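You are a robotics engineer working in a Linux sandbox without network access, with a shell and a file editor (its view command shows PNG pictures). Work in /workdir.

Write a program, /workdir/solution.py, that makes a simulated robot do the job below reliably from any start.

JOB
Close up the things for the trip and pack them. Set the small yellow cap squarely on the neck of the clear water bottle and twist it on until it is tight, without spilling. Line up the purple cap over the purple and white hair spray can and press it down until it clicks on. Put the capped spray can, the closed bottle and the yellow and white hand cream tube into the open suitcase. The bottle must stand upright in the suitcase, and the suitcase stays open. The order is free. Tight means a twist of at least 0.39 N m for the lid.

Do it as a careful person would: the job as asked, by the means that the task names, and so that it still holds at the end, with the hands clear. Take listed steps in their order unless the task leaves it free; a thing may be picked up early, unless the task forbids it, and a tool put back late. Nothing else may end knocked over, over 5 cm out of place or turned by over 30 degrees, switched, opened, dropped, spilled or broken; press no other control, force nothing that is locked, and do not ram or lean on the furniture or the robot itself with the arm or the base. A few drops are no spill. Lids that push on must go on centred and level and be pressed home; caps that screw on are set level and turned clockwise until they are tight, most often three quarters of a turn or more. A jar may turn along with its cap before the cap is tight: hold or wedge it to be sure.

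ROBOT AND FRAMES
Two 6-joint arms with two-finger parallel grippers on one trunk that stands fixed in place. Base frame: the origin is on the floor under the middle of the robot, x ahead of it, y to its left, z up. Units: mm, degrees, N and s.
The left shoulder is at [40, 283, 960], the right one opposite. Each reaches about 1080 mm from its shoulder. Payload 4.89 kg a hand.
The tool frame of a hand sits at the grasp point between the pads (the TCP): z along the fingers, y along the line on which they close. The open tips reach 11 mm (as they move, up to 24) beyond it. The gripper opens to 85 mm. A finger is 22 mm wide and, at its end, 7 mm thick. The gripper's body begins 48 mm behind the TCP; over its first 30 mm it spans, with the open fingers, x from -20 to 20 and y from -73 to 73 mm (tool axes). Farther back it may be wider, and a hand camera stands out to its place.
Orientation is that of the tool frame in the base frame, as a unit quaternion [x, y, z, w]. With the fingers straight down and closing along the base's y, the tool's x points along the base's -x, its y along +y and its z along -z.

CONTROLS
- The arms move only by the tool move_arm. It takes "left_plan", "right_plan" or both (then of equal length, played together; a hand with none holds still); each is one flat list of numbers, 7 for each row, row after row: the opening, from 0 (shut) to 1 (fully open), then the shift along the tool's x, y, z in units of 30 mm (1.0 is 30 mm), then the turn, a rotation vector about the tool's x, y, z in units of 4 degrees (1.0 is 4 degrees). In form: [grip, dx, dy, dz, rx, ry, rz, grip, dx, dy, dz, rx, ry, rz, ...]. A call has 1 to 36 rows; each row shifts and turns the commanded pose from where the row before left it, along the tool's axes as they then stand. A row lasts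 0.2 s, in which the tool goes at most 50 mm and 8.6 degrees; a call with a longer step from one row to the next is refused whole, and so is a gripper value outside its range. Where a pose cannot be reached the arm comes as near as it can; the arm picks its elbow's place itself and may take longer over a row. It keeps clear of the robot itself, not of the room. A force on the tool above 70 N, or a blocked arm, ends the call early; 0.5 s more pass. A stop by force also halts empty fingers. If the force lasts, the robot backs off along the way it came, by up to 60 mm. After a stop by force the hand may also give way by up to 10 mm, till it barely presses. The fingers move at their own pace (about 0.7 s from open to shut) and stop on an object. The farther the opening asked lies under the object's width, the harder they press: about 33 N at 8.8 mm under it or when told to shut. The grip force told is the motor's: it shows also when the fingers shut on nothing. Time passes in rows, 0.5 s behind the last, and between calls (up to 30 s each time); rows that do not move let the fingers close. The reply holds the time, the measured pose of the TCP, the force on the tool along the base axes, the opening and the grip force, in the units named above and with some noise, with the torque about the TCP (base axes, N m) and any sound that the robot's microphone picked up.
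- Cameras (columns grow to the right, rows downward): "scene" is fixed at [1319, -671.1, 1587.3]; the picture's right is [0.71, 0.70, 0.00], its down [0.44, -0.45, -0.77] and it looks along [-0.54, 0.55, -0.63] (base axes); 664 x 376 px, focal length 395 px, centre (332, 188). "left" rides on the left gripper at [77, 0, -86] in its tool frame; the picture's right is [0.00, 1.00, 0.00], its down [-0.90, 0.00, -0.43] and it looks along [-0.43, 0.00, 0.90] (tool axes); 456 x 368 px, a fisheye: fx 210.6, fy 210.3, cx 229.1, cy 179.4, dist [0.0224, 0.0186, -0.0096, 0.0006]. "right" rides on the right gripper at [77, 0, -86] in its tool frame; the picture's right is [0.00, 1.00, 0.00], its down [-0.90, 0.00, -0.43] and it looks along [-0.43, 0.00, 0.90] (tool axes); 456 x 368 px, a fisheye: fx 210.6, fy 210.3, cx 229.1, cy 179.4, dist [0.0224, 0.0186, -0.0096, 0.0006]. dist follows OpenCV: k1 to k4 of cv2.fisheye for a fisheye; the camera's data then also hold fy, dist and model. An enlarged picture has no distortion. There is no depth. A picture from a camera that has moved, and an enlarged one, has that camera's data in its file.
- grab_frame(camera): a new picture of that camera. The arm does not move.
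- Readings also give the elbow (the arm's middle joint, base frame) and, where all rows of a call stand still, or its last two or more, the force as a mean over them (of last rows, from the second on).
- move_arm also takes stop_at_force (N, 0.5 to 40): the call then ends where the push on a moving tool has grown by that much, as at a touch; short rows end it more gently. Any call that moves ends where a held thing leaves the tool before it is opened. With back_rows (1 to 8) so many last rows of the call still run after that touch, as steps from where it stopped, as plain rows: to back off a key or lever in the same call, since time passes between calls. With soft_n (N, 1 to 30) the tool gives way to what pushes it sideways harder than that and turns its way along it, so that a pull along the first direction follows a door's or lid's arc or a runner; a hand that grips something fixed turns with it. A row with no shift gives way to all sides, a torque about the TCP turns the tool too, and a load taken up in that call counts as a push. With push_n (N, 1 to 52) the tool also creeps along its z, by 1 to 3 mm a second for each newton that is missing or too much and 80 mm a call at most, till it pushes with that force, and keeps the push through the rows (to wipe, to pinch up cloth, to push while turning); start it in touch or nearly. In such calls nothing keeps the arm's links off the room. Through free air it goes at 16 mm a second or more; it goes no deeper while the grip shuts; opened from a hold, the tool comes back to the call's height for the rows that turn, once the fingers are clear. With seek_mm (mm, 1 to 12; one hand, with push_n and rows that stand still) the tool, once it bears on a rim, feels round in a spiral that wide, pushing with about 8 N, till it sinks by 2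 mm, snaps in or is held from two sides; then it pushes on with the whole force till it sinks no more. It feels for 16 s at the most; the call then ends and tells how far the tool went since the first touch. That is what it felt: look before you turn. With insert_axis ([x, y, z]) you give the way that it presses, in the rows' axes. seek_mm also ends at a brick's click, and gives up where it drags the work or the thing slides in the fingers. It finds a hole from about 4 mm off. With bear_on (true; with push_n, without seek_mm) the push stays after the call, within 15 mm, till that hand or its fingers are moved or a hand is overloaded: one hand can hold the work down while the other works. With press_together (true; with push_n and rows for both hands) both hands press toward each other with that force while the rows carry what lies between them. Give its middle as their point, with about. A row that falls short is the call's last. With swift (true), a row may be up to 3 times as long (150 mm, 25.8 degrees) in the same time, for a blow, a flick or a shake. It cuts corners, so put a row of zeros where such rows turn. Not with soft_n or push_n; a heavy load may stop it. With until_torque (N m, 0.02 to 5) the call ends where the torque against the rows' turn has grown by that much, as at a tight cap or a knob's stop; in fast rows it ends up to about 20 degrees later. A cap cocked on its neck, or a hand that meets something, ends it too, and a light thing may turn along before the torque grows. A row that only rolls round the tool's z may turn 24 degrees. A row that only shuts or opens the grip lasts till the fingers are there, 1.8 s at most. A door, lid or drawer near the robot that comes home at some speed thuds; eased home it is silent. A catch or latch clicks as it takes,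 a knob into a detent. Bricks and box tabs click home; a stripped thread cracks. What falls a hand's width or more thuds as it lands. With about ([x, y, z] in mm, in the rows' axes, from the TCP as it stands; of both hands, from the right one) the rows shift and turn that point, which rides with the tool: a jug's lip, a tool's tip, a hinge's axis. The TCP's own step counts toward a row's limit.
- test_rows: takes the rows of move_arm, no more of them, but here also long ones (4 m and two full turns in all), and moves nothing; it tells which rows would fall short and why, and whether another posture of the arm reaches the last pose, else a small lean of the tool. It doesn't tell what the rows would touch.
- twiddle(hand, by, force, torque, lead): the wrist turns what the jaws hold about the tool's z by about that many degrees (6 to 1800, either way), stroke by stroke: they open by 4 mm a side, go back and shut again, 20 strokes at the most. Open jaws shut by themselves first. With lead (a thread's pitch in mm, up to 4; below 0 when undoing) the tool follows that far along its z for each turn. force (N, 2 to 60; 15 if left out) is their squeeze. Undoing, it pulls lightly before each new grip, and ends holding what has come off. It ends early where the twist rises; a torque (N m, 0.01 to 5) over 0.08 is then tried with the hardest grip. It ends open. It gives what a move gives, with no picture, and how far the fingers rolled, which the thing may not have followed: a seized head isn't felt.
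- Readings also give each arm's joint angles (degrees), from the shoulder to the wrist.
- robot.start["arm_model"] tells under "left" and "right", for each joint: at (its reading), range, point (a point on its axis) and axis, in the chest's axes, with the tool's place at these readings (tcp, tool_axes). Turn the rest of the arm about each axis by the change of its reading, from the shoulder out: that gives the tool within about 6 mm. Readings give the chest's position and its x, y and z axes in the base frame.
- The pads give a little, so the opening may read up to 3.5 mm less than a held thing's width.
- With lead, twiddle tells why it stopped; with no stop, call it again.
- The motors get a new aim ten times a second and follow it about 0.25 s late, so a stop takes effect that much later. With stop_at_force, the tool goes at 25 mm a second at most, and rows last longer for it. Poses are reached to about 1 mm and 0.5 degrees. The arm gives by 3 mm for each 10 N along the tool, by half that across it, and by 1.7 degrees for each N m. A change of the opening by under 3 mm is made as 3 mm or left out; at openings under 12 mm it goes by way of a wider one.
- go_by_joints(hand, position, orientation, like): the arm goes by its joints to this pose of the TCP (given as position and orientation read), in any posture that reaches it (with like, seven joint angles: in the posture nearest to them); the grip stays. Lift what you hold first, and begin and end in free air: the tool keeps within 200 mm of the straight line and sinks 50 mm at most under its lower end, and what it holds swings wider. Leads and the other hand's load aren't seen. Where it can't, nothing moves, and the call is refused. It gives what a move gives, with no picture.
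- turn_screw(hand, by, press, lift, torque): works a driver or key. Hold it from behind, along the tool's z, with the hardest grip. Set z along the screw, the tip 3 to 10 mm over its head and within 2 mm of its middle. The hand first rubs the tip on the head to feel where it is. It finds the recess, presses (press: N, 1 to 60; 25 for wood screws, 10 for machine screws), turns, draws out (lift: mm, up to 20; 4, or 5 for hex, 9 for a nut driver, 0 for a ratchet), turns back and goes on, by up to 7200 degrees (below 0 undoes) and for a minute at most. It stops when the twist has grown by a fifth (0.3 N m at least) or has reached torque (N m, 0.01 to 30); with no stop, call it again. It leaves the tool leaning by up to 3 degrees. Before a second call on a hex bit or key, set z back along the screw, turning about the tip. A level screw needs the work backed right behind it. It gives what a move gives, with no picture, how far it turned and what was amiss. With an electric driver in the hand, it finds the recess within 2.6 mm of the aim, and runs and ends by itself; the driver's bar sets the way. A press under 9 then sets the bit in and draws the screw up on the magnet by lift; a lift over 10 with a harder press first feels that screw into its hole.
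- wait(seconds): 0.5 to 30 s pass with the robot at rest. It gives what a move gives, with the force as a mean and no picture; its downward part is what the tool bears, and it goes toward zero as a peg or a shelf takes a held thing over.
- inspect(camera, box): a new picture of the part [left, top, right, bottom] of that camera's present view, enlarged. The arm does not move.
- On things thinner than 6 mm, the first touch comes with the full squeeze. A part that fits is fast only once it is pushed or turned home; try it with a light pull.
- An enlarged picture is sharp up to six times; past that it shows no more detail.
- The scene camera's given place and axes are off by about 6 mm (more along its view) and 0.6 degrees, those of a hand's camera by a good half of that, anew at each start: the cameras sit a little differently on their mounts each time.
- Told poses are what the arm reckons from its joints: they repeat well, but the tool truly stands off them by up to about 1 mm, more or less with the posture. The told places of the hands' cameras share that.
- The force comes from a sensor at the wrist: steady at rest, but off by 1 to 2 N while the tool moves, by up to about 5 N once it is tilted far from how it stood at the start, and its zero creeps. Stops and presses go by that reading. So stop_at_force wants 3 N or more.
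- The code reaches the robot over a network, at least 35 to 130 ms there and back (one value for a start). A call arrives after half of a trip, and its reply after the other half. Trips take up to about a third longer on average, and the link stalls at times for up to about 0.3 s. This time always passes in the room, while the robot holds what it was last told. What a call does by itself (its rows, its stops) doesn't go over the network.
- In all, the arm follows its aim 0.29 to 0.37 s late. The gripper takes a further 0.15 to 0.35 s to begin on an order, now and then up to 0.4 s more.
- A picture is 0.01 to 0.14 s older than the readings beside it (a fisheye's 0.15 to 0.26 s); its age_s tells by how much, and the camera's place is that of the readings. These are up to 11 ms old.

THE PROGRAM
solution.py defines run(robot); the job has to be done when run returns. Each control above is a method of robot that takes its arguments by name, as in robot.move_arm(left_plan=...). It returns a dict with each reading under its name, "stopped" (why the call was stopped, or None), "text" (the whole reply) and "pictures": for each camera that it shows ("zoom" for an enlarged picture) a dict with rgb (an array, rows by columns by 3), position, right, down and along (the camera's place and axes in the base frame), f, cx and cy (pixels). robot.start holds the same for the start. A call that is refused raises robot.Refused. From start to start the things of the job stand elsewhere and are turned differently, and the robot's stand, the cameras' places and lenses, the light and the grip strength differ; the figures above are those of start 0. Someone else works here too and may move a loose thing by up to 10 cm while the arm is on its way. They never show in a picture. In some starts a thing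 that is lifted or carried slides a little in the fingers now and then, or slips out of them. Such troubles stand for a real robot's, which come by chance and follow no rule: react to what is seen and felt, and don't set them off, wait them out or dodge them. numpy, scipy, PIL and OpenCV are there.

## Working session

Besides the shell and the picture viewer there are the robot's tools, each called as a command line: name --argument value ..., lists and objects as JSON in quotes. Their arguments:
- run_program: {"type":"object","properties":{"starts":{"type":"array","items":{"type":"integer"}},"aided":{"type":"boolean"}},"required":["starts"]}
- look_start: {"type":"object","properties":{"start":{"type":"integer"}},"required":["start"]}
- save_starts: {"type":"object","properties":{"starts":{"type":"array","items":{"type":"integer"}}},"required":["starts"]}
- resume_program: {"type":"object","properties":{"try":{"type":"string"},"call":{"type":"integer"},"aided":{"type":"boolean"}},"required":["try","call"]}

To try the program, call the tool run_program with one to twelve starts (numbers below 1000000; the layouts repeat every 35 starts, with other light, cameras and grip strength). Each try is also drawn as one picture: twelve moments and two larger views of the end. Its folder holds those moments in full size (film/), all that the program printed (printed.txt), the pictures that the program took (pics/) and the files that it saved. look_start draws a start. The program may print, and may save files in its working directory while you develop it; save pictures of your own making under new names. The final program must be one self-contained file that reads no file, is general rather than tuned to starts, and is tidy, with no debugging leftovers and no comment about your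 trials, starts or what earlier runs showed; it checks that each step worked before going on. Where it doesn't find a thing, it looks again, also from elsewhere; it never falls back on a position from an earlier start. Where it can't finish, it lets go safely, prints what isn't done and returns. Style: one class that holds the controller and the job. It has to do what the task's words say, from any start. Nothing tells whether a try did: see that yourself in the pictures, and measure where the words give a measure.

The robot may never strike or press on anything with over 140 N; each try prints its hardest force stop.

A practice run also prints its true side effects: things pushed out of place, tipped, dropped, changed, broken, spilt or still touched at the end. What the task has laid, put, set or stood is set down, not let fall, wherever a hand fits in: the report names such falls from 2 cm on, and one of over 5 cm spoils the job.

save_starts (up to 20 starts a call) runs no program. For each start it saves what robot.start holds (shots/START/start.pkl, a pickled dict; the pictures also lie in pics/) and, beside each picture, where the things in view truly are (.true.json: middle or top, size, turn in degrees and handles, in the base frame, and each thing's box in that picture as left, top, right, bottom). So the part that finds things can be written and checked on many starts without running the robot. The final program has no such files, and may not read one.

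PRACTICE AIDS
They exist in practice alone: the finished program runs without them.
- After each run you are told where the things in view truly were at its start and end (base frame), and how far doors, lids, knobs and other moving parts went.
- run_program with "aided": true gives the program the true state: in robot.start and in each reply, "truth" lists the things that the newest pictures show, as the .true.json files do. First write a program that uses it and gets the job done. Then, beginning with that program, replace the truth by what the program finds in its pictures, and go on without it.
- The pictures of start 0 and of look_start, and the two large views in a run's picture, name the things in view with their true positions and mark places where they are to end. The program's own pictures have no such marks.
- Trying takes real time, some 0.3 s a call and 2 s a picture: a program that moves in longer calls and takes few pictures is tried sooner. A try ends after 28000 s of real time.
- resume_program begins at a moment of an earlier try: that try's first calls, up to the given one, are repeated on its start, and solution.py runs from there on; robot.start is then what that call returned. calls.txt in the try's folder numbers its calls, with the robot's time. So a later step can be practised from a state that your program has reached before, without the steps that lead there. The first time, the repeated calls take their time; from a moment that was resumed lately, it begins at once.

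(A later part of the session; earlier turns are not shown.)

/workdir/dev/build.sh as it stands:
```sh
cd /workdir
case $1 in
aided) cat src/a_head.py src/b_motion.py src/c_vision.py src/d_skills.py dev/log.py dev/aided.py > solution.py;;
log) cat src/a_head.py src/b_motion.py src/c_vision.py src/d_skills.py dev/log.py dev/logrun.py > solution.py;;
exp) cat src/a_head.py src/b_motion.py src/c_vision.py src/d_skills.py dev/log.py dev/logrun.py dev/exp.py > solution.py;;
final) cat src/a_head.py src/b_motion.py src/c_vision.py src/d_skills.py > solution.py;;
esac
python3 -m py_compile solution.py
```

```bash
cd /workdir && sed -n 291,560p src/d_skills.py; cat dev/fake.py; cat dev/exp.py; cat dev/log.py dev/logrun.py
```

```text
        self.settle(plan.hand, np.array([*body.foot[:2], height, *plan.look[3:]]))
        self.check_hold(plan.hand)

    def plan_screwing(self, bottle):
        """A hold for the left hand that leaves the right one room to turn the lid, or None."""
        if not self.upright(bottle):
            return None
        for sweep in (320, 200):
            if not self.plan_approach("right", bottle, "lid", LID_ON_THREAD, NECK_TOP, None, sweep):
                continue
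            for grasp in self.grasps(bottle):
                for pose in self.pick_poses("left", bottle, grasp, self.margin + 4)[:4]:
                    approach = self.plan_approach("right", bottle, "lid", LID_ON_THREAD, NECK_TOP,
                                                  (pose, grasp.width), sweep)
                    if approach:
                        return Record(grasp=grasp, hold=pose, approach=approach)
        return None

    def twist(self):
        """The twist with which the right hand turns clockwise."""
        return self.reading["right_ft_torque"][2]

    def regrip(self, heading):
        """Let go of the lid, turn back to this heading and take it anew."""
        pose = self.pose["right"].copy()
        pose[3:] = heading, 0.0
        self.set_jaws("right", 46)
        self.settle("right", pose)
        if self.set_jaws("right", 0) < 26:
            raise RuntimeError("lost the lid on the bottle")

    def screw_down(self, sweep):
        """Turn the lid clockwise, stroke by stroke, until it is tight; tells the twist reached."""
        zero, turned, first = self.twist(), 0.0, self.pose["right"][3]
        for _ in range(7):
            rows = [[0, 0, 0, 0, 0, 8]] * int(min(sweep - 32, 288) // 8)
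            stopped = self.send("right", rows, push_n=10, until_torque=0.25).stopped
            if stopped and "torque" not in stopped:
                raise RuntimeError(f"the right arm stopped: {stopped}")
            stroke = first - self.pose["right"][3]
            if stopped and turned + stroke < 120:   # the lid is cocked: turn it back to let it settle
                self.move("right", [*self.pose["right"][:3], first + 15, 0])
                continue
            turned += stroke
            twists = [0.0]
            while stopped and max(twists) < TIGHT + 0.1 and len(twists) < 9:
                self.send("right", [[0, 0, 0, 0, 0, 2.5], [0] * 6, [0] * 6])
                twists.append(self.twist() - zero)
            if max(twists) >= TIGHT:
                return max(twists)
            self.regrip(first)
        raise RuntimeError("the lid does not get tight")

    def seat_lid(self, overhang):
        """Lower the lid on the neck, and feel for the thread if it lands on the rim."""
        def above_thread():
            return self.pose["right"][2] - overhang - TABLE - LID_ON_THREAD

        self.lower("right", 20, force=5)
        for _ in range(2):
            if above_thread() > 2.5:
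                self.send("right", [[0] * 6] * 2, push_n=10, seek_mm=5)
        if not -5 < above_thread() < 2.5:
            raise RuntimeError("the lid does not sit on the neck")

    def leave_on(self, hand, body):
        """Note that the cap in this hand now belongs to the body."""
        del self.things[self.load[hand].name]
        self.load[hand].origin = None
        self.covered.add(body.name)

    def close_bottle(self, plan, fetch):
        bottle = self.things["bottle"]
        overhang = self.fetch(self.things["lid"], fetch)
        self.travel("right", shifted(plan.approach.look, 40 * UP))
        self.close_in("left", bottle, plan.grasp, plan.hold)
        self.clasp("left", plan.grasp)
        self.load["left"] = Record(name=None, grasp=plan.grasp, balls=np.zeros((0, 4)), origin=None)
        self.line_up(bottle, plan.approach, TABLE + NECK_TOP + overhang + 6)
        self.seat_lid(overhang)
        self.leave_on("right", bottle)
        print(f"the lid is tight with a twist of {self.screw_down(plan.approach.sweep):.2f} N m")
        self.closed.add("bottle")
        self.let_go("right")
        self.rest("right")
        self.let_go("left")

    def plan_capping(self, hand, can):
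        return self.upright(can) and self.plan_approach(hand, can, "cap", CAP_SEATED, BUTTON_TOP)

    def cap_can(self, approach, fetch):
        can, hand = self.things["can"], fetch.hand
        overhang = self.fetch(self.things["cap"], fetch)
        self.line_up(can, approach, TABLE + BUTTON_TOP + overhang + 5)
        heard = self.slip_over(hand, overhang)
        self.leave_on(hand, can)
        self.let_go(hand)
        if "snap" in heard:
            self.closed.add("can")
        else:
            self.press_home(approach)

    def slip_over(self, hand, overhang):
        """Lower the cap over the can, a little further aside each time it lands on the rim; tells what was heard."""
        above = self.pose[hand]
        for aside in [np.zeros(3), *(3.5 * level(above[3] + np.array([90, -90, 0, 180])))]:
            if aside.any():
                self.move(hand, [*self.pose[hand][:2], *above[2:]], pace=8)
                self.settle(hand, shifted(above, aside))
            heard = self.lower(hand, BUTTON_TOP - CAP_SEATED + 12, force=5, pace=3).text
            self.check_hold(hand)
            if self.pose[hand][2] - overhang - TABLE < CAP_SEATED + 7:
                return heard
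        raise RuntimeError("the cap does not go over the can")

    def press_home(self, approach):
        """Press on the cap with the finger tips, ever harder, until it clicks on."""
        can, hand = self.things["can"], approach.hand
        self.travel(hand, approach.look)
        self.sight(hand, can)
        self.set_jaws(hand, 14)
        over = np.array([*can.foot[:2], TABLE + self.length(can) + tip_reach(14) + 10, *approach.look[3:]])
        self.move(hand, [shifted(over, 25 * UP), over], pace=16)
        heard = self.lower(hand, 16).text
        for force in (20, 32, 48):
            if "snap" not in heard:
                heard += self.send(hand, [[0] * 6] * 6, push_n=force).text
        if "snap" in heard:
            self.closed.add("can")
        self.move(hand, shifted(self.pose[hand], 50 * UP), pace=18)
        if "can" not in self.closed:
            raise RuntimeError("the cap did not click")

    # ------------------------------------------------------------------ the job

    def packed(self, name):
        thing = self.things.get(name)
        return thing and self.over_case(self.middle(thing)) and (name != "bottle" or self.upright(thing))

    def open_steps(self):
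        """What can be done next: its wording, how it is done, and the planner for each thing it needs."""
        self.berths = {}
        steps = [Record(wording=f"pack the {name}", action=self.carry_out, needs={name: self.plan_packing})
                 for name in BERTHS if (name == "tube" or name in self.closed)
                 and (not self.packed(name) or name in self.dropped and self.plan_packing(self.things[name]))]
        for hand in SIDE:
            needs = {"can": partial(self.plan_capping, hand)}
            if "can" not in self.covered:
                steps.append(Record(wording="put the cap on the can", action=self.cap_can,
                                    needs={**needs, "cap": partial(self.plan_fetch, hand)}))
            elif "can" not in self.closed:
                steps.append(Record(wording="press the cap home", action=self.press_home, needs=needs))
        if "bottle" not in self.covered:
            steps.append(Record(wording="screw the lid on the bottle", action=self.close_bottle,
                                needs={"bottle": self.plan_screwing, "lid": partial(self.plan_fetch, "right")}))
        return [step for step in steps if all(name in self.things for name in step.needs)]

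    def options(self, steps):
        """The steps that can be begun, then moves that make one possible, each as (wording, action)."""
        for step in steps:
            plans = {name: planner(self.things[name]) for name, planner in step.needs.items()}
            step.unmet = [name for name, plan in plans.items() if not plan]
            if not step.unmet:
                yield step.wording, partial(step.action, *plans.values())
        wants = [(step, self.things[name]) for step in steps for name in step.unmet]
        wants.sort(key=lambda want: (self.upright(want[1]), len(want[0].unmet)))
        for step, thing in wants:
            needed = [thing.name] + [name for name in step.needs if name not in step.unmet]
            if not self.upturned(thing):
                yield from self.shifting(thing, lambda _: all(step.needs[name](self.things[name]) for name in needed))
            if not self.upright(thing):
                yield from self.shifting(thing, self.ways_to_take)
        for _, stuck in wants:
            for thing in self.neighbours(stuck):
                yield from self.shifting(thing, lambda there: np.linalg.norm(there.foot - stuck.foot) > 200)

    def shifting(self, thing, wanted):
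        wording = f"move the {thing.name} to a better place"
        plan = self.failures[wording] < PATIENCE and self.plan_shift(thing, wanted)
        return [(wording, partial(self.carry_out, plan))] if plan else []

    def neighbours(self, thing):
        """The other things of the job that stand close to this one, the nearest first."""
        apart = {name: np.linalg.norm(other.foot - thing.foot) for name, other in self.things.items()
                 if name != thing.name and not self.packed(name)}
        return [self.things[name] for name in sorted(apart, key=apart.get) if apart[name] < 190]

    def recover(self):
        """Clear the hands that carry nothing, then put back what the others carry, and bring both to rest."""
        self.reading = self.robot.wait(seconds=1.5)   # jaws that have lost their hold shut meanwhile
        carrying = [hand for hand in SIDE if self.carries(hand)]
        actions = [(self.lift_clear, hand) for hand in carrying]
        actions += product((self.draw_off,), [hand for hand in ("right", "left") if hand not in carrying])
        actions += product((self.rest,), [hand for hand in ("right", "left") if hand not in carrying])
        actions += product((self.put_back, self.draw_off, self.rest), carrying)
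        for action, hand in actions:
            try:
                action(hand)
            except (RuntimeError, self.robot.Refused) as trouble:
                print(f"trouble in clearing the {hand} hand: {trouble}")

    def carries(self, hand):
        return self.load[hand] and self.load[hand].origin is not None and self.holds(hand)

    def lift_clear(self, hand):
        self.move(hand, shifted(self.pose[hand], 25 * UP), pace=8)

    def put_back(self, hand):
        """Stand the carried thing where it came from, else on some other bare place."""
        self.check_hold(hand)
        load = self.load[hand]
        thing = self.things[load.name]
        spare = self.place_poses(hand, load.grasp, self.table_spots(thing)[:40], self.margin)
        for place in [load.origin, *spare[:60:10]]:
            above = shifted(place, 30 * UP)
            way = self.find_way(hand, above)
            if way is not None:
                self.move(hand, way)
                self.check_hold(hand)
                if place is not load.origin:
                    self.things[thing.name] = self.set_down(load.grasp, place)
                break
        self.lower(hand, self.pose[hand][2] - TABLE)

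    def draw_off(self, hand):
        load = self.load[hand]
        if load and load.origin is not None and not self.holds(hand):
            self.stowed.clear()
            self.dropped.add(load.name)
            self.things[load.name].foot = np.array([*self.pose[hand][:2], TABLE])
        if load:
            self.let_go(hand)
        elif self.clearance(hand, self.pose[hand], OPEN)[0] < self.margin:
            self.set_jaws(hand, max(self.opening[hand], 60))
            self.move(hand, backed_off(self.pose[hand], 50), pace=18)

    def run(self):
        begun = Counter()
        for _ in range(36):
            wording = "look over the table"
            try:
                (self.review if self.things else self.survey)()
                steps = [step for step in self.open_steps() if self.failures[step.wording] < PATIENCE]
                if not steps:
                    break
                wording = "plan the next step"
                option = next(self.options(sorted(steps, key=lambda step: self.failures[step.wording])), None)
                if not option:
                    raise RuntimeError("found no way to go on")
                wording, action = option
                print("next:", wording)
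                begun[wording] += 1
                action()
            except (RuntimeError, self.robot.Refused) as trouble:
                print(f"could not {wording}: {trouble}")
                self.failures[wording] += PATIENCE // 2 if "passed its limit" in str(trouble) else 1
                self.recover()
                if max(self.failures["look over the table"], self.failures["plan the next step"]) > 3:
                    break
            if wording == "plan the next step" or begun[wording] - self.failures[wording] > 2:
                self.margin = max(self.margin - 3, 4)   # room is scarce: make do with less
        self.recover()
        undone = [f"close the {name}" for name in COVERS if name not in self.closed]
        undone += [f"pack the {name}" for name in BERTHS if not self.packed(name)]
        print("not done: " + ", ".join(undone) if undone else "the job is done")


def run(robot):
    Packer(robot).run()
# offline planner test with a kinematic fake robot: fake.py N..
from vis import *
import builtins
class Fake:
    class Refused(Exception):pass
    def __init__(s,n):
        s.start=pickle.load(open(f'shots/{n}/start.pkl','rb'));s.r={k:v for k,v in s.start.items() if k!='pictures'};s.t=0
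    def wait(s,seconds):return s.r
    def move_arm(s,**k):
        h='left' if 'left_plan' in k else 'right';rows=np.reshape(k[h+'_plan'],(-1,7))
        p=np.array(s.r[h+'_position']);R=Rotation.from_quat(s.r[h+'_orientation'])
        for r in rows:
            assert np.linalg.norm(r[1:4])*30<=50 and (np.linalg.norm(r[4:])*4<=8.6 or (np.linalg.norm(r[4:6])<1e-9 and abs(r[6])*4<=24)),r
            p=p+R.apply(r[1:4]*30);R=R*Rotation.from_rotvec(r[4:]*4,degrees=True)
        s.t+=len(rows)*.2+.5
        s.r=dict(s.r);s.r[h+'_position']=p;s.r[h+'_orientation']=R.as_quat();s.r['stopped']=None;s.r['text']=''
        return s.r
def world(s,n):
    L=layout(n);s.things={k:thing(k,L) for k in SHAPES};s.case=Record(centre=np.array([*L['case'][:2],780.]),yaw=L['case'][2]);s.rods=[]
    for name,rods in FIXTURES.items():
        o,a=s.frames(np.array([[*L[name],1.]]));s.rods+=[(*(o[0]+np.insert(e,1,0,1)@a[0]),r) for _,*e,r in rods]
    o=L['lid'][:2]+(360,30);g=s.whole_table(28);g=g[s.within_reach(g)&(g[:,0]>o[0]-405)&((g[:,0]<o[0]-270)|(g[:,1]<o[1]+400)&(g[:,0]<o[0]-200))]
    s.bare_table=g[s.gap_to_room(g+20*UP,*SHAPES)>50]
class Off(Packer):
    def survey(s):
        world(s,s.n);s.tweak(s)
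        for h in SIDE:s.rest(h)
    def snap(s,h,p=None):return []
    def calibrate(s,h):pass
    def clasp(s,h,g):s.opening[h]=0;s.load[h]=s.as_load(g);s.load[h].origin=s.pose[h]
    def holds(s,h):return True
    def lower(s,h,d,force=4,pace=2):
        s.move(h,shifted(s.pose[h],-UP*(12.5 if d==20 else d-15 if d in(45,19) else 40 if d>40 else 0)));return Record(stopped='x',text='snap')
    def screw_down(s,w):s.log.append(f'SCREW{w}');return 0
    def cap_can(s,a,f):s.log.append('CAP'+f.hand[0]);super().cap_can(a,f)
    def look_down_on(s,p,tilt=0,earlier=()):
        t=s.robot.t;super().look_down_on(p)
        if s.robot.t-t<1:s.log.append('NOLOOK')
        return []
    def carry_out(s,p):
        s.log.append(f"{p.grasp.name}:{p.hand[0]}{p.grasp.height:.0f}/{p.grasp.tilt} h{p.pick[3]:.0f}>{p.place[3]:.0f}@{p.place[0]:.0f},{p.place[1]:.0f}");super().carry_out(p)
def trial(n,tweak=lambda s:0):
    import vis
    r=Fake(n);p=Off(r);p.n=n;p.log=[];p.tweak=tweak;t=time.time()
    def pr(*a):
        if a[0].startswith(('could','not done','trouble')):p.log.append('!!'+' '.join(map(str,a)))
    vis.print=pr;p.run();builtins.print(n,f'cpu{time.time()-t:.0f} sim{r.t:.0f}',' | '.join(p.log),flush=True)
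if __name__=='__main__':
    for n in map(int,sys.argv[1:]): trial(n)
# experiments: arrange things deliberately, then run the job
class Exp(Logged):
    def lay(s,name,extra=0):
        t=s.things[name];G=s.grasps
        def grasps(th):
            gs=[g for g in G(th) if 45<g.tilt<65]
            for g in gs:g.put=Record(height=s.radius(th)+extra,depth=g.depth,tilt=g.tilt-90)
            return gs
        s.grasps=grasps
        def ok(there):
            b=s.balls(name,there.foot,there.axis)
            return np.linalg.norm((b[:,None,:2]-s.bare_table[:,:2]),axis=-1).min(1).max()<25 and s.gap_to_room(b[:,:3]*(1,1,0)+(0,0,800),name).min()>70
        p=s.plan_shift(t,ok);del s.grasps
        if not p: print('EXP cannot lay',name);return
        L=s.lower
        if extra: s.lower=lambda h,d:(s.move(h,shifted(s.pose[h],-30*UP)),Record(stopped='x'))[1]
        try: s.carry_out(p)
        finally: s.lower=L
        s.rest(p.hand);print('EXP laid',name)
        th=s.things[name];th.foot=np.array([*p.place[:2],TABLE]);th.axis=UP
    def survey(s):
        super().survey()
        s.plain=abs(wrap(s.case.yaw))>90
        if not s.plain: s.lay('tube',70);s.review()
    def cap_can(s,*a):
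        super().cap_can(*a)
        if not s.plain: s.rest('left');s.rest('right');s.lay('can')
    def close_bottle(s,*a):
        super().close_bottle(*a)
        if not s.plain: s.rest('left');s.lay('bottle')
def run(robot):
    try: Exp(Spy(robot)).run()
    finally: pickle.dump(DATA,open('data.pkl','wb'))


# ======================= development logging
import pickle, time, builtins, copy
LOG=open('log.txt','w')
def print(*a):
    builtins.print(*a);builtins.print(*a,file=LOG,flush=True)
def log(*a):
    builtins.print(*a,file=LOG,flush=True)
class Spy:
    def __init__(s,robot):
        s.robot=robot;s.start=robot.start;s.Refused=robot.Refused;s.truth={};s.n=0;s.last=robot.start;s.note(robot.start)
    def note(s,r):
        s.fresh=set()
        for t in r.get('truth',[]) or []:
            k={'water bottle':'bottle','hair spray can':'can','hand cream tube':'tube'}.get(t['name'],t['name'])
            if k=='lid' and max(t['size'])>40:k='cap'
            if k=='weekend case' and 'top' not in t:continue
            old=s.truth.get(k)
            if old and 'centre' in t and 'centre' in old and (np.abs(np.subtract(old['centre'],t['centre'])).max()>2 or abs(old.get('tilt',0)-t.get('tilt',0))>2):
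                log('      TRUTH',k,t['centre'],'yaw',t.get('yaw'),'tilt',t.get('tilt'))
            s.truth[k]=t;s.fresh.add(k)
    def __getattr__(s,name):
        f=getattr(s.robot,name)
        def call(**k):
            r=f(**k);s.n+=1
            if 'time' in r:s.last=r
            if name=='move_arm':
                h='left' if 'left_plan' in k else 'right'
                ex=[l[:150] for l in r['text'].split('\n') if not l.startswith(('time','left_','right_','chest','right joints','left joints','head pan'))]
                ex=['touch' if 'as much as was asked' in l else l.replace('; the commanded pose is now the measured one','') for l in ex]
                o={a:b for a,b in k.items() if 'plan' not in a}
                log(f"    #{s.n} {r['time']} {h[0]} n={len(k[h+'_plan'])//7} {o or ''} p={r[h+'_position']} F={r[h+'_contact_force']} Tz={r[h+'_ft_torque'][2]} w={r[h+'_gripper_width']} g={r[h+'_grip_force']} q7={r[h+'_joint angles'][6]} {ex or ''}")
            else: log(f"    #{s.n} {name} {k}")
            s.note(r)
            return r
        return call
DATA=[]
class Logged(Packer):
    def snap(s,h,points=None):
        V=super().snap(h,points)
        for v in V:
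            q=dict(v.lens);q['rgb']=cv2.imencode('.png',v.lens['rgb'])[1]
            DATA.append(dict(n=s.robot.n,cast=s.cameras[h].cast,width=s.gape(h),hand=h,pic=q,position=v.position.copy(),truth=copy.deepcopy(s.robot.truth),tool=(s.reading[h+'_position'],s.reading[h+'_orientation']),covered=set(s.covered),case=s.case,things=copy.deepcopy(s.things)))
        return V
    def err(s,n,xy):
        t=s.robot.truth.get(n)
        return '' if not t else f"err={np.round(np.subtract(xy[:2],t['centre'][:2]),1)} tilt={t['tilt']}"+(f" yaw={t['yaw']}" if n=='tube' else '')
    def find(s,views,thing,spots,grain,upright):
        f=super().find(views,thing,spots,grain,upright)
        log(f"  find {f.name} v{len(views)} {'' if upright else 'LYING '}s={f.score:.2f} at {np.round(s.middle(f))} yaw {f.yaw:.0f} moved {-1 if thing.foot is None else np.linalg.norm(f.foot-thing.foot):.1f}",s.err(f.name,s.middle(f)))
        return f
    def locate(s,views,look,*a,**k):
        p,sc=super().locate(views,look,*a,**k)
        if look in FIXTURES or look.startswith('top') or k: log(f"  locate {look} s={sc:.2f} {np.round(p,2)}",s.err(look.split()[-1],p))
        return p,sc
    def find_case(s,views):
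        super().find_case(views);log('  case',np.round(s.case.centre,1),round(s.case.yaw,1),'bare',len(s.bare_table),'shift',[np.round(s.cameras[h].shift,1) for h in SIDE])
    def carry_out(s,p):
        log('  plan',p.hand,p.grasp.height,p.grasp.tilt,np.round(p.pick),np.round(p.place));super().carry_out(p)
def run(robot):
    try: Logged(Spy(robot)).run()
    finally: pickle.dump(DATA,open('data.pkl','wb'))
```

```bash
cd /workdir && cat dev/vis.py | head -20; bash dev/build.sh log; cd dev 2>/dev/null; cd /workdir; (timeout 500 python3 dev/fake.py 1 2 3 4 > /tmp/a.txt 2>&1 &) ; timeout 500 python3 dev/t_flip.py tw 1 2 2>&1 | tail -20; cat /tmp/a.txt; cat dev/t_flip.py
```

```text
import sys,time;sys.path.insert(0,'dev');from data import *;from util import hcat,vcat
src=''.join(open(f'src/{n}.py').read() for n in ['a_head','b_motion','c_vision','d_skills'])
exec(compile(src,'sol','exec'))
class Stub:
    class Refused(Exception):pass
    start=pickle.load(open('shots/0/start.pkl','rb'))
def packer(n=None):
    s=Stub()
    if n is not None: s.start=pickle.load(open(f'shots/{n}/start.pkl','rb'))
    P=Packer(s)
    if n is None:
        for c in P.cameras.values():c.cast=(0,0)
    return P
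NOM={(1038,-189):(1050,-200),(1035,-261):(1050,-250),(1024,-178):(1050,-200),(995,-280):(1050,-250)}
def layout(n):
    import json
    T={}
    for c in ['scene','left','right']:
        for t in json.load(open(f'shots/{n%35}/pics/000_{c}.true.json'))['things']: T.setdefault(t['name'],t)
    c=T['weekend case']['top'][:2];o=np.array(NOM.get(tuple(int(v) for v in c),c),float)
1 cpu10 sim275 tube:l104/50 h-50>-26@964,-94 | cap:l17/135 h48>-48@698,-26 | cap:r26/-55 h132>168@694,-30 | CAPl | can:r108/55 h36>70@998,-248 | lid:l-2/135 h-156>-12@638,-282 | lid:r15/45 h-20>0@637,-312 | SCREW320 | bottle:r208/50 h12>-0@1043,-399
2 cpu15 sim287 tube:r104/50 h21>52@1035,-206 | cap:l17/-135 h-72>72@763,4 | cap:l26/45 h-108>-48@754,30 | CAPl | can:r143/50 h24>12@951,-269 | lid:l-2/-135 h-36>96@647,-217 | lid:r15/-52 h88>-96@647,-240 | SCREW320 | bottle:r208/50 h0>0@1043,-349
1 cpu5 sim198 tube:l104/50 h-50>-26@964,-94 | CAPl | can:r108/55 h36>70@998,-248 | lid:r12/25 h72>24@697,-315 | SCREW320 | bottle:r208/50 h12>-0@1043,-399
2 cpu6 sim202 tube:r104/50 h21>52@1035,-206 | CAPl | can:r143/50 h24>12@951,-269 | lid:l12/25 h-12>-36@670,-252 | SCREW320 | bottle:r208/50 h0>0@1043,-349
from fake import *
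def tw(s):
    for n in ('lid','cap'): s.turn_ends(s.things[n])
def tw2(s):
    t=s.things['tube'];a=level(np.array(s.n*77.));t.foot=t.foot-70*a+21*UP;t.axis=a;t.yaw=s.n*77.
def tw3(s):
    t=s.things['can'];a=level(np.array(s.n*77.));t.foot=t.foot-80*a+24*UP;t.axis=a;t.yaw=s.n*77.
for n in map(int,sys.argv[2:]): trial(n,eval(sys.argv[1]))
```

```bash
cd /workdir && sleep 60; cat /tmp/a.txt; (nohup python3 dev/fake.py $(seq 5 34) 0 > /tmp/all.txt 2>&1 &)
```

```text
1 cpu5 sim198 tube:l104/50 h-50>-26@964,-94 | CAPl | can:r108/55 h36>70@998,-248 | lid:r12/25 h72>24@697,-315 | SCREW320 | bottle:r208/50 h12>-0@1043,-399
2 cpu6 sim202 tube:r104/50 h21>52@1035,-206 | CAPl | can:r143/50 h24>12@951,-269 | lid:l12/25 h-12>-36@670,-252 | SCREW320 | bottle:r208/50 h0>0@1043,-349
3 cpu50 sim221 SCREW320 | bottle:r208/50 h12>-4@1053,-399 | tube:l104/50 h-75>24@697,413 | tube:r104/50 h32>2@1018,-169 | can:l98/55 h-12>-12@836,110 | CAPl | can:r143/50 h24>0@1001,-279
4 cpu17 sim213 tube:r104/50 h28>84@917,-444 | cap:l30/30 h-24>-24@671,26 | CAPl | can:l143/50 h0>-62@940,-73 | lid:r12/25 h0>0@641,-284 | SCREW200 | bottle:r208/60 h12>54@1002,-472
```

run_program --starts '[249,284,240,241]'

```text
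start 249: the program ran to its end; ended at 613 s after 298 calls; force stops 0; side effects: none; picture: runs/027_start249/film.png
truly, at the start (base frame, mm): water bottle middle [631.0, -147.0, 886.0], turned 178.0 degrees; hair spray can middle [822.0, 227.0, 857.0], turned -165.0 degrees; weekend case top [995.0, -280.0, 786.0], turned 179.0 degrees; hand cream tube middle [638.0, 80.0, 850.0], turned -62.0 degrees; case lid middle [756.0, -276.0, 1062.0], turned to 102.0 degrees (shut 0.0, open 102.0); lid middle [690.0, -280.0, 786.0], turned 0.0 degrees; wash bag middle [750.0, -530.0, 822.0]; lid middle [710.0, -20.0, 801.0], turned 0.0 degrees
truly, at the end (base frame, mm): water bottle middle [1007.0, -466.0, 892.0], turned -127.0 degrees; hair spray can middle [951.0, -92.0, 863.0], turned 133.0 degrees; weekend case top [995.0, -280.0, 786.0], turned 179.0 degrees; hand cream tube middle [918.0, -440.0, 856.0], turned -21.0 degrees; case lid middle [756.0, -276.0, 1062.0], turned to 102.0 degrees (shut 0.0, open 102.0)
truly, parts that move: case lid turns from 0 (shut) to 102 (open) degrees: 102 at the start, 102 to 102 on the way, 102 at the end; desk fan vanes turns from 0 (shut) to 180 (open) degrees: 0 at the start, 0 to 0 on the way, 0 at the end; water mister trigger turns from 0 (shut) to 20 (open) degrees: -0 at the start, -0 to -0 on the way, -0 at the end; hair spray button slides from 0 (shut) to 3 (open) mm: -0 at the start, -0 to -0 on the way, -0 at the end; desk fan speed dial turns from 0 (shut) to 120 (open) degrees: 0 at the start, 0 to 0 on the way, 0 at the end; lint roller drum turns from 0 (shut) to 360 (open) degrees: 0 at the start, 0 to 0 on the way, 0 at the end; right hasp turns from 0 (shut) to 100 (open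) degrees: 100 at the start, 100 to 100 on the way, 100 at the end; iron heat dial turns from 0 (shut) to 270 (open) degrees: 0 at the start, 0 to 0 on the way, 0 at the end
next: pack the tube
cannot see the tube
next: move the cap to a better place
next: put the cap on the can
next: pack the can
next: move the lid to a better place
could not move the lid to a better place: the right arm stopped: stopped in row 7 (right hand): the held thing left the tool; the commanded pose is now the measured one
cannot see the tube
next: move the lid to a better place
next: screw the lid on the bottle
the lid is tight with a twist of 0.55 N m
next: pack the bottle
the job is done

start 284: the program ran to its end; ended at 669 s after 266 calls; force stops 0; side effects: none; picture: runs/027_start284/film.png
truly, at the start (base frame, mm): water bottle middle [631.0, -147.0, 886.0], turned 178.0 degrees; hair spray can middle [822.0, 227.0, 857.0], turned -165.0 degrees; weekend case top [995.0, -280.0, 786.0], turned 179.0 degrees; hand cream tube middle [638.0, 80.0, 850.0], turned -62.0 degrees; case lid middle [756.0, -276.0, 1062.0], turned to 102.0 degrees (shut 0.0, open 102.0); hair spray button middle [822.0, 227.0, 931.0], slid to -0.0 (shut 0.0, open 3.0); lid middle [710.0, -20.0, 801.0], turned 0.0 degrees
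truly, at the end (base frame, mm): water bottle middle [1011.0, -465.0, 892.0], turned -137.0 degrees; hair spray can middle [951.0, -92.0, 863.0], turned 133.0 degrees; weekend case top [995.0, -280.0, 786.0], turned 179.0 degrees; hand cream tube middle [920.0, -448.0, 856.0], turned -8.0 degrees; case lid middle [756.0, -276.0, 1062.0], turned to 102.0 degrees (shut 0.0, open 102.0)
truly, parts that move: case lid turns from 0 (shut) to 102 (open) degrees: 102 at the start, 102 to 102 on the way, 102 at the end; hair spray button slides from 0 (shut) to 3 (open) mm: -0 at the start, -0 to -0 on the way, -0 at the end; desk fan vanes turns from 0 (shut) to 180 (open) degrees: 0 at the start, 0 to 0 on the way, 0 at the end; water mister trigger turns from 0 (shut) to 20 (open) degrees: -0 at the start, -0 to -0 on the way, -0 at the end; right table drawer slides from 0 (shut) to 340 (open) mm: -0 at the start, -0 to -0 on the way, -0 at the end; iron heat dial turns from 0 (shut) to 270 (open) degrees: 0 at the start, 0 to 0 on the way, 0 at the end; middle table drawer slides from 0 (shut) to 340 (open) mm: 0 at the start, 0 to 0 on the way, 0 at the end; right hasp turns from 0 (shut) to 100 (open) degrees: 100 at the start, 100 to 100 on the way, 100 at the end
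next: move the cap to a better place
next: put the cap on the can
next: pack the can
next: move the lid to a better place
next: move the lid to a better place
could not plan the next step: found no way to go on
next: pack the tube
cannot see the tube
next: screw the lid on the bottle
the lid is tight with a twist of 0.55 N m
next: pack the bottle
the job is done

start 240: the program ran to its end; ended at 423 s after 199 calls; force stops 0; side effects: none; picture: runs/027_start240/film.png
truly, at the start (base frame, mm): water bottle middle [765.0, -213.0, 886.0], turned 83.0 degrees; hair spray can middle [790.0, -15.0, 857.0], turned -64.0 degrees; weekend case top [1050.0, -200.0, 786.0], turned 0.0 degrees; hand cream tube middle [663.0, 108.0, 850.0], turned -3.0 degrees; hair spray button middle [790.0, -15.0, 931.0], slid to -0.0 (shut 0.0, open 3.0); lid middle [710.0, 30.0, 801.0], turned 0.0 degrees
truly, at the end (base frame, mm): water bottle middle [1048.0, -352.0, 892.0], turned 83.0 degrees; hair spray can middle [964.0, -280.0, 863.0], turned -64.0 degrees; weekend case top [1050.0, -200.0, 786.0], turned 0.0 degrees; hand cream tube middle [1036.0, -193.0, 856.0], turned -46.0 degrees
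truly, parts that move: hair spray button slides from 0 (shut) to 3 (open) mm: -0 at the start, -0 to -0 on the way, -0 at the end; left hasp turns from 0 (shut) to 100 (open) degrees: 100 at the start, 100 to 100 on the way, 100 at the end; right hasp turns from 0 (shut) to 100 (open) degrees: 100 at the start, 100 to 100 on the way, 100 at the end; case lid turns from 0 (shut) to 102 (open) degrees: 102 at the start, 102 to 102 on the way, 102 at the end; iron heat dial turns from 0 (shut) to 270 (open) degrees: 0 at the start, 0 to 0 on the way, 0 at the end; water mister trigger turns from 0 (shut) to 20 (open) degrees: -0 at the start, -0 to -0 on the way, -0 at the end; right table drawer slides from 0 (shut) to 340 (open) mm: -0 at the start, -0 to -0 on the way, -0 at the end; desk fan vanes turns from 0 (shut) to 180 (open) degrees: 0 at the start, 0 to 0 on the way, 0 at the end
next: pack the tube
next: put the cap on the can
next: pack the can
next: move the lid to a better place
next: screw the lid on the bottle
the lid is tight with a twist of 0.62 N m
next: pack the bottle
the job is done

start 241: the program ran to its end; ended at 706 s after 308 calls; force stops 0; side effects: none; picture: runs/027_start241/film.png
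truly, at the start (base frame, mm): water bottle middle [670.0, -141.0, 886.0], turned -48.0 degrees; hair spray can middle [878.0, 99.0, 857.0], turned -14.0 degrees; weekend case top [1050.0, -200.0, 786.0], turned 0.0 degrees; hand cream tube middle [908.0, 188.0, 850.0], turned 116.0 degrees; hair spray button middle [878.0, 99.0, 931.0], slid to -0.0 (shut 0.0, open 3.0); lid middle [710.0, 30.0, 801.0], turned 0.0 degrees
truly, at the end (base frame, mm): water bottle middle [975.0, -346.0, 892.0], turned -58.0 degrees; hair spray can middle [957.0, -195.0, 863.0], turned -159.0 degrees; weekend case top [1050.0, -200.0, 786.0], turned 0.0 degrees; hand cream tube middle [963.0, -76.0, 856.0], turned -78.0 degrees
truly, parts that move: hair spray button slides from 0 (shut) to 3 (open) mm: -0 at the start, -0 to -0 on the way, -0 at the end; left hasp turns from 0 (shut) to 100 (open) degrees: 100 at the start, 100 to 100 on the way, 100 at the end; right hasp turns from 0 (shut) to 100 (open) degrees: 100 at the start, 100 to 100 on the way, 100 at the end; iron heat dial turns from 0 (shut) to 270 (open) degrees: 0 at the start, 0 to 0 on the way, 0 at the end; right table drawer slides from 0 (shut) to 340 (open) mm: -0 at the start, -0 to -0 on the way, -0 at the end; water mister trigger turns from 0 (shut) to 20 (open) degrees: -0 at the start, -0 to -0 on the way, -0 at the end; case lid turns from 0 (shut) to 102 (open) degrees: 102 at the start, 102 to 102 on the way, 102 at the end; desk fan vanes turns from 0 (shut) to 180 (open) degrees: 0 at the start, 0 to 0 on the way, 0 at the end
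next: screw the lid on the bottle
the lid is tight with a twist of 0.56 N m
next: pack the bottle
next: move the can to a better place
next: put the cap on the can
next: pack the can
could not pack the can: the right arm stopped: stopped in row 6 (right hand): the held thing left the tool; the commanded pose is now the measured one
next: move the can to a better place
next: pack the can
next: move the tube to a better place
next: move the tube to a better place
next: pack the tube
the job is done
```

```bash
cd /workdir; cp -r src src_v4; cat /tmp/all.txt; grep -v "^    #" runs/027_start241/log.txt | cut -c1-170 | tail -100
```

```text
5 cpu14 sim200 tube:r104/40 h106>2@1009,-109 | bottle:l92/62 h-24>-36@700,-141 | CAPl | can:r143/50 h36>6@1001,-225 | SCREW320 | bottle:r208/50 h12>-4@1007,-349
6 cpu6 sim198 tube:r104/40 h92>60@994,-179 | CAPl | can:r108/55 h36>68@1003,-263 | bottle:l92/62 h-36>-36@728,-169 | SCREW320 | bottle:r208/50 h12>-4@1028,-399
7 cpu5 sim179 tube:r104/40 h97>32@1033,-183 | CAPl | can:r143/50 h24>-0@951,-233 | SCREW320 | bottle:r208/50 h12>-4@1006,-339
8 cpu102 sim224 CAPl | can:r143/50 h12>24@996,-297 | tube:l104/50 h-8>24@725,385 | tube:r104/50 h32>26@1014,-406 | lid:l12/25 h-24>-36@698,-280 | SCREW320 | bottle:r208/50 h0>6@1013,-192
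9 cpu7 sim219 tube:r104/40 h103>-0@1009,-303 | can:l98/55 h-12>-12@836,138 | CAPl | can:r143/50 h24>26@996,-408 | lid:r12/25 h60>24@725,-315 | SCREW320 | bottle:r208/50 h12>6@1013,-192
10 cpu7 sim183 CAPl | can:r108/55 h24>68@1003,-248 | tube:r104/50 h-11>40@1060,-336 | SCREW320 | bottle:r208/50 h12>-4@977,-399
11 cpu5 sim183 tube:r104/25 h81>12@916,-98 | CAPl | can:r108/55 h24>70@985,-248 | SCREW320 | bottle:r208/50 h-12>-0@1044,-399
12 cpu5 sim202 tube:r104/50 h86>64@986,-158 | CAPl | can:r108/55 h36>54@1000,-245 | lid:l12/25 h-36>-36@614,-224 | SCREW320 | bottle:r208/50 h-0>0@1044,-349
13 cpu5 sim200 tube:r104/25 h97>12@966,-174 | CAPl | can:r108/55 h24>68@1003,-258 | lid:r12/25 h84>36@698,-316 | SCREW320 | bottle:r208/50 h12>-8@983,-397
14 cpu11 sim197 tube:l104/40 h53>-20@960,-40 | CAPl | can:r108/55 h12>68@1003,-198 | bottle:l92/62 h-24>-24@728,-114 | SCREW320 | bottle:r208/50 h12>0@1043,-349
15 cpu8 sim177 tube:l104/40 h-46>-20@910,-90 | CAPl | can:r108/55 h0>56@996,-247 | SCREW320 | bottle:r208/50 h12>0@1044,-399
16 cpu5 sim178 tube:r104/40 h68>60@970,-103 | CAPl | can:r108/55 h36>56@996,-247 | SCREW320 | bottle:r208/50 h12>0@1044,-399
17 cpu14 sim203 tube:r104/25 h63>0@947,-169 | cap:l30/30 h-144>-120@735,-27 | CAPl | can:r108/55 h36>58@1014,-261 | SCREW320 | bottle:r208/50 h24>-0@1043,-411
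18 cpu9 sim180 tube:l104/50 h-53>6@938,-73 | CAPl | can:r108/55 h36>66@999,-177 | SCREW320 | bottle:r208/50 h0>-0@997,-328
19 cpu6 sim199 tube:r104/50 h2>52@1035,-219 | SCREW320 | bottle:r208/50 h-0>-12@968,-447 | can:l98/55 h-12>-12@808,82 | CAPl | can:r143/50 h24>0@961,-300
20 cpu9 sim197 tube:l104/40 h-43>-26@910,-140 | CAPl | can:r108/55 h24>70@975,-303 | bottle:l92/62 h-36>-36@672,-225 | SCREW320 | bottle:r208/50 h0>-12@918,-447
21 cpu8 sim204 tube:l104/40 h-20>-20@910,-90 | CAPl | can:r108/55 h36>56@996,-247 | lid:r12/25 h72>24@641,-315 | SCREW320 | bottle:r208/50 h12>-0@1044,-399
22 cpu6 sim178 tube:r104/25 h125>12@916,-98 | CAPl | can:r108/55 h-12>56@996,-247 | SCREW320 | bottle:r208/50 h12>-0@1044,-399
23 cpu6 sim178 tube:l104/50 h-116>-6@918,-112 | CAPl | can:r108/55 h24>62@991,-202 | SCREW320 | bottle:r208/50 h12>0@1044,-349
24 cpu6 sim198 tube:r104/50 h60>52@1035,-246 | SCREW320 | bottle:r208/50 h12>-0@1043,-399 | can:l98/55 h-12>-12@808,54 | CAPl | can:r143/50 h24>-0@951,-279
25 cpu44 sim237 CAPl | can:r143/50 h36>20@996,-266 | tube:l104/50 h-58>-12@865,194 | tube:r104/-50 h176>-148@1082,-347 | lid:l12/25 h-24>-36@698,-224 | SCREW320 | bottle:r208/50 h-0>10@1013,-169
26 cpu5 sim180 tube:r104/50 h28>64@1010,-208 | CAPl | can:r108/55 h24>58@1034,-291 | SCREW320 | bottle:r208/50 h-12>-4@1003,-399
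27 cpu7 sim200 CAPl | can:r143/50 h36>24@996,-297 | tube:r104/-50 h-120>-164@1093,-394 | lid:l12/25 h-24>-36@698,-280 | SCREW320 | bottle:r208/50 h-0>6@1013,-192
28 cpu5 sim181 tube:r104/50 h129>52@1035,-246 | SCREW320 | bottle:r208/50 h12>-0@1043,-399 | CAPl | can:r143/50 h36>0@951,-279
29 cpu6 sim198 tube:r104/40 h-33>48@1019,-227 | CAPl | can:r108/55 h24>46@1060,-319 | bottle:l92/62 h-36>-36@728,-169 | SCREW320 | bottle:r208/50 h12>-6@988,-399
30 cpu6 sim207 tube:r104/50 h87>52@1035,-206 | CAPl | can:r143/50 h24>10@951,-264 | lid:l12/25 h-0>-24@669,-253 | SCREW320 | bottle:r208/50 h-0>-4@1008,-349
31 cpu6 sim214 can:l98/55 h-12>-0@836,108 | CAPl | can:r108/55 h-12>68@1003,-198 | tube:l104/40 h26>-20@960,-40 | lid:r12/25 h72>24@697,-259 | SCREW320 | bottle:r208/50 h12>-0@1043,-349
32 cpu6 sim196 tube:r104/50 h-3>60@970,-54 | CAPl | can:r108/55 h12>56@996,-197 | bottle:l92/62 h-12>-24@700,-30 | SCREW320 | bottle:r208/50 h24>-0@1044,-349
33 cpu5 sim216 tube:r104/40 h63>12@964,-137 | cap:l30/30 h24>0@670,-32 | CAPl | can:r108/55 h24>68@1003,-248 | bottle:l92/62 h0>-24@756,-58 | SCREW320 | bottle:r208/50 h12>0@1043,-399
34 cpu9 sim235 tube:l104/50 h-66>-0@780,304 | tube:r104/50 h8>2@1018,-119 | can:l98/55 h-12>-12@836,138 | CAPl | can:r143/50 h24>4@1001,-229 | bottle:l92/62 h0>-24@784,-58 | SCREW320 | bottle:r208/50 h12>-4@1007,-349
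0 cpu33 sim197 CAPl | can:r143/50 h24>4@1001,-250 | SCREW320 | bottle:r208/50 h12>-4@1053,-399 | tube:l104/50 h-7>24@697,413 | tube:r104/50 h32>8@1018,-132
  find bottle v12 s=0.30 at [ 675. -136.  888.] yaw 0 moved -1.0 
  locate iron s=0.25 [ 1.14639e+03  1.65920e+02 -1.58000e+00  1.00000e+00] 
  locate wash bag s=0.30 [ 750.82 -474.43   94.79    1.  ] 
  locate mister s=0.26 [ 971.85 -597.25  286.37    1.  ] 
  find can v12 s=0.27 at [883. 102. 863.] yaw 0 moved -1.0 
  find lid v12 s=0.38 at [ 687. -234.  786.] yaw 0 moved -1.0 
  locate cap s=0.58 [710.08  34.16   0.     1.  ] 
  locate cap s=0.66 [710.46  24.83   0.     1.01] 
  locate cap s=0.58 [710.88  29.35   0.     1.01] 
  locate cap s=0.67 [708.74  29.32   0.     1.01] 
  case [1046.8 -198.9  780. ] 0.8 bare 200 shift [array([ 4. , -1.8,  0.8]), array([-1.1,  1. ,  1.6])]
  find cap v12 s=0.62 at [713.  31. 802.] yaw 0 moved 4.2 
  find tube v12 s=0.31 at [911. 188. 850.] yaw 111 moved 3.0 
  find bottle v12 s=0.26 at [ 673. -139.  888.] yaw 0 moved 4.0 
  find can v12 s=0.27 at [881. 100. 863.] yaw 0 moved 3.0 
  find lid v12 s=0.41 at [ 689. -232.  786.] yaw 0 moved 2.8 
next: screw the lid on the bottle
  find lid v1 s=0.68 at [ 689. -230.  786.] yaw 0 moved 1.8 
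  find lid v1 s=0.70 at [ 689. -230.  786.] yaw 0 moved 0.2 
  find lid v2 s=0.69 at [ 689. -230.  786.] yaw 0 moved 0.1 
  find bottle v1 s=0.50 at [ 671. -141.  888.] yaw 0 moved 3.2 
  find bottle v1 s=0.30 at [ 672. -145.  888.] yaw 0 moved 4.0 
  find bottle v2 s=0.40 at [ 672. -144.  888.] yaw 0 moved 1.4 
  locate top of bottle s=0.53 [ 672.54 -142.51    0.      1.  ] 
the lid is tight with a twist of 0.56 N m
  find cap v6 s=0.64 at [713.  31. 802.] yaw 0 moved 0.4 
  find tube v6 s=0.36 at [912. 188. 850.] yaw 109 moved 0.9 
  find bottle v6 s=0.46 at [ 674. -139.  888.] yaw 0 moved 3.4 
  find can v6 s=0.34 at [881. 100. 863.] yaw 0 moved 0.7 
next: pack the bottle
  plan right 208 50 [ 667. -141.  994.   12.   50.] [ 966. -349. 1000.    0.   50.]
  find bottle v1 s=0.49 at [ 670. -142.  888.] yaw 0 moved 4.1 
  find bottle v1 s=0.47 at [ 672. -142.  888.] yaw 0 moved 1.5 
  find bottle v2 s=0.48 at [ 670. -142.  888.] yaw 0 moved 1.5 
  find cap v6 s=0.63 at [713.  31. 802.] yaw 0 moved 0.1 
  find tube v6 s=0.35 at [912. 188. 850.] yaw 109 moved 0.2 
  find bottle v4 s=0.47 at [ 975. -347.  894.] yaw 90 moved 2.3 
  find can v6 s=0.32 at [880. 100. 863.] yaw 0 moved 0.8 
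next: move the can to a better place
  plan left 98 55 [873. 103. 884. -24.  55.] [808. 110. 884. -12.  55.]
  find can v1 s=0.42 at [883.  98. 863.] yaw 0 moved 3.2 
  find can v1 s=0.43 at [881.  98. 863.] yaw 0 moved 2.4 
  find can v2 s=0.41 at [883.  98. 863.] yaw 0 moved 1.8 
  find cap v6 s=0.64 at [713.  31. 802.] yaw 0 moved 0.2 
  find tube v6 s=0.32 at [913. 188. 850.] yaw 112 moved 0.6 
  find can v6 s=0.34 at [815. 109. 863.] yaw 78 moved 1.1 
next: put the cap on the can
  find cap v1 s=0.71 at [712.  30. 802.] yaw 0 moved 1.8 
  find cap v1 s=0.70 at [711.  30. 802.] yaw 0 moved 1.1 
  find cap v2 s=0.70 at [711.  30. 802.] yaw 0 moved 0.5 
  locate top of can s=0.40 [812.2  108.15   0.     1.  ] 
  find can v1 s=0.59 at [811. 108. 863.] yaw 78 moved 0.9 
  find tube v6 s=0.31 at [913. 188. 850.] yaw 111 moved 0.1 
  find can v6 s=0.44 at [816. 107. 863.] yaw 78 moved 4.8 
next: pack the can
  plan right 143 50 [809. 104. 929.  24.  50.] [ 957. -200.  935.    4.   50.]
  find can v1 s=0.48 at [812. 107. 863.] yaw 78 moved 4.0 
  find can v1 s=0.18 at [812. 107. 863.] yaw 78 moved 0.3 
  find can v2 s=0.36 at [812. 107. 863.] yaw 78 moved 0.2 
could not pack the can: the right arm stopped: stopped in row 6 (right hand): the held thing left the tool; the commanded pose is now the measured one
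  find tube v6 s=0.11 at [970. 186. 850.] yaw 118 moved 57.2 
  find bottle v4 s=0.47 at [ 974. -347.  894.] yaw 90 moved 0.9 
  find can v6 s=0.07 at [799. 109. 863.] yaw 78 moved 9.8 
  find tube v12 s=0.24 at [942. 198. 850.] yaw 120 moved 31.7 
  find tube v12 LYING s=0.40 at [985. 229. 801.] yaw 35 moved 26.0 
  find tube v4 s=0.09 at [925. 230. 850.] yaw 120 moved 46.8 
  find tube v4 LYING s=0.46 at [983. 230. 801.] yaw 34 moved 3.7 
  find can v12 s=0.07 at [787. 118. 863.] yaw 78 moved 24.4 
  find can v12 LYING s=0.38 at [861. 197. 804.] yaw 58 moved 35.2 
  find can v4 s=0.08 at [804. 222. 863.] yaw 0 moved 99.1 
  find can v4 LYING s=0.47 at [857. 190. 804.] yaw 57 moved 8.6 
next: move the can to a better place
  plan left 85 70 [860. 194. 812.  49. -20.] [814. 115. 868. -72.  70.]
  find can v1 LYING s=0.50 at [858. 199. 804.] yaw 59 moved 7.9 
  find tube v6 LYING s=0.33 at [987. 229. 801.] yaw 37 moved 7.4 
  find can v6 s=0.43 at [818. 106. 863.] yaw 18 moved 3.2 
next: pack the can
  plan right 143 50 [811. 104. 929.  12.  50.] [ 953. -197.  935.   14.   50.]
  find can v1 s=0.44 at [815. 107. 863.] yaw 18 moved 3.4 
  find can v1 s=0.42 at [816. 106. 863.] yaw 18 moved 1.1 
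  find can v2 s=0.43 at [815. 106. 863.] yaw 18 moved 0.7 
  find tube v6 LYING s=0.33 at [976. 219. 801.] yaw 37 moved 14.2 
  find can v4 s=0.39 at [ 960. -197.  869.] yaw 104 moved 1.7 
next: move the tube to a better place
  plan left 38 -115 [ 947.  197.  812. -143.  -25.] [846. 169. 812.  72. -25.]
  find tube v1 LYING s=0.52 at [983. 229. 801.] yaw 34 moved 13.5 
  find tube v1 LYING s=0.51 at [983. 230. 801.] yaw 34 moved 0.8 
  find tube v2 LYING s=0.52 at [983. 230. 801.] yaw 34 moved 0.5 
  find tube v6 LYING s=0.30 at [831. 133. 801.] yaw -112 moved 2.5 
next: move the tube to a better place
  plan left 38 -62 [840. 157. 812.  68.  28.] [845. 203. 824.  84. -62.]
  find tube v1 LYING s=0.57 at [831. 129. 801.] yaw -108 moved 4.8 
  find tube v1 LYING s=0.46 at [833. 127. 801.] yaw -107 moved 1.9 
  find tube v2 LYING s=0.50 at [831. 129. 801.] yaw -108 moved 1.4 
  find tube v6 s=0.39 at [848. 195. 850.] yaw 178 moved 5.2 
next: pack the tube
  plan right 104 40 [847. 189. 892.  80.  40.] [954. -77. 898.  10.  40.]
  find tube v1 s=0.62 at [843. 193. 850.] yaw 172 moved 5.3 
  find tube v4 s=0.37 at [966. -76. 856.] yaw 98 moved 4.9 
the job is done
```

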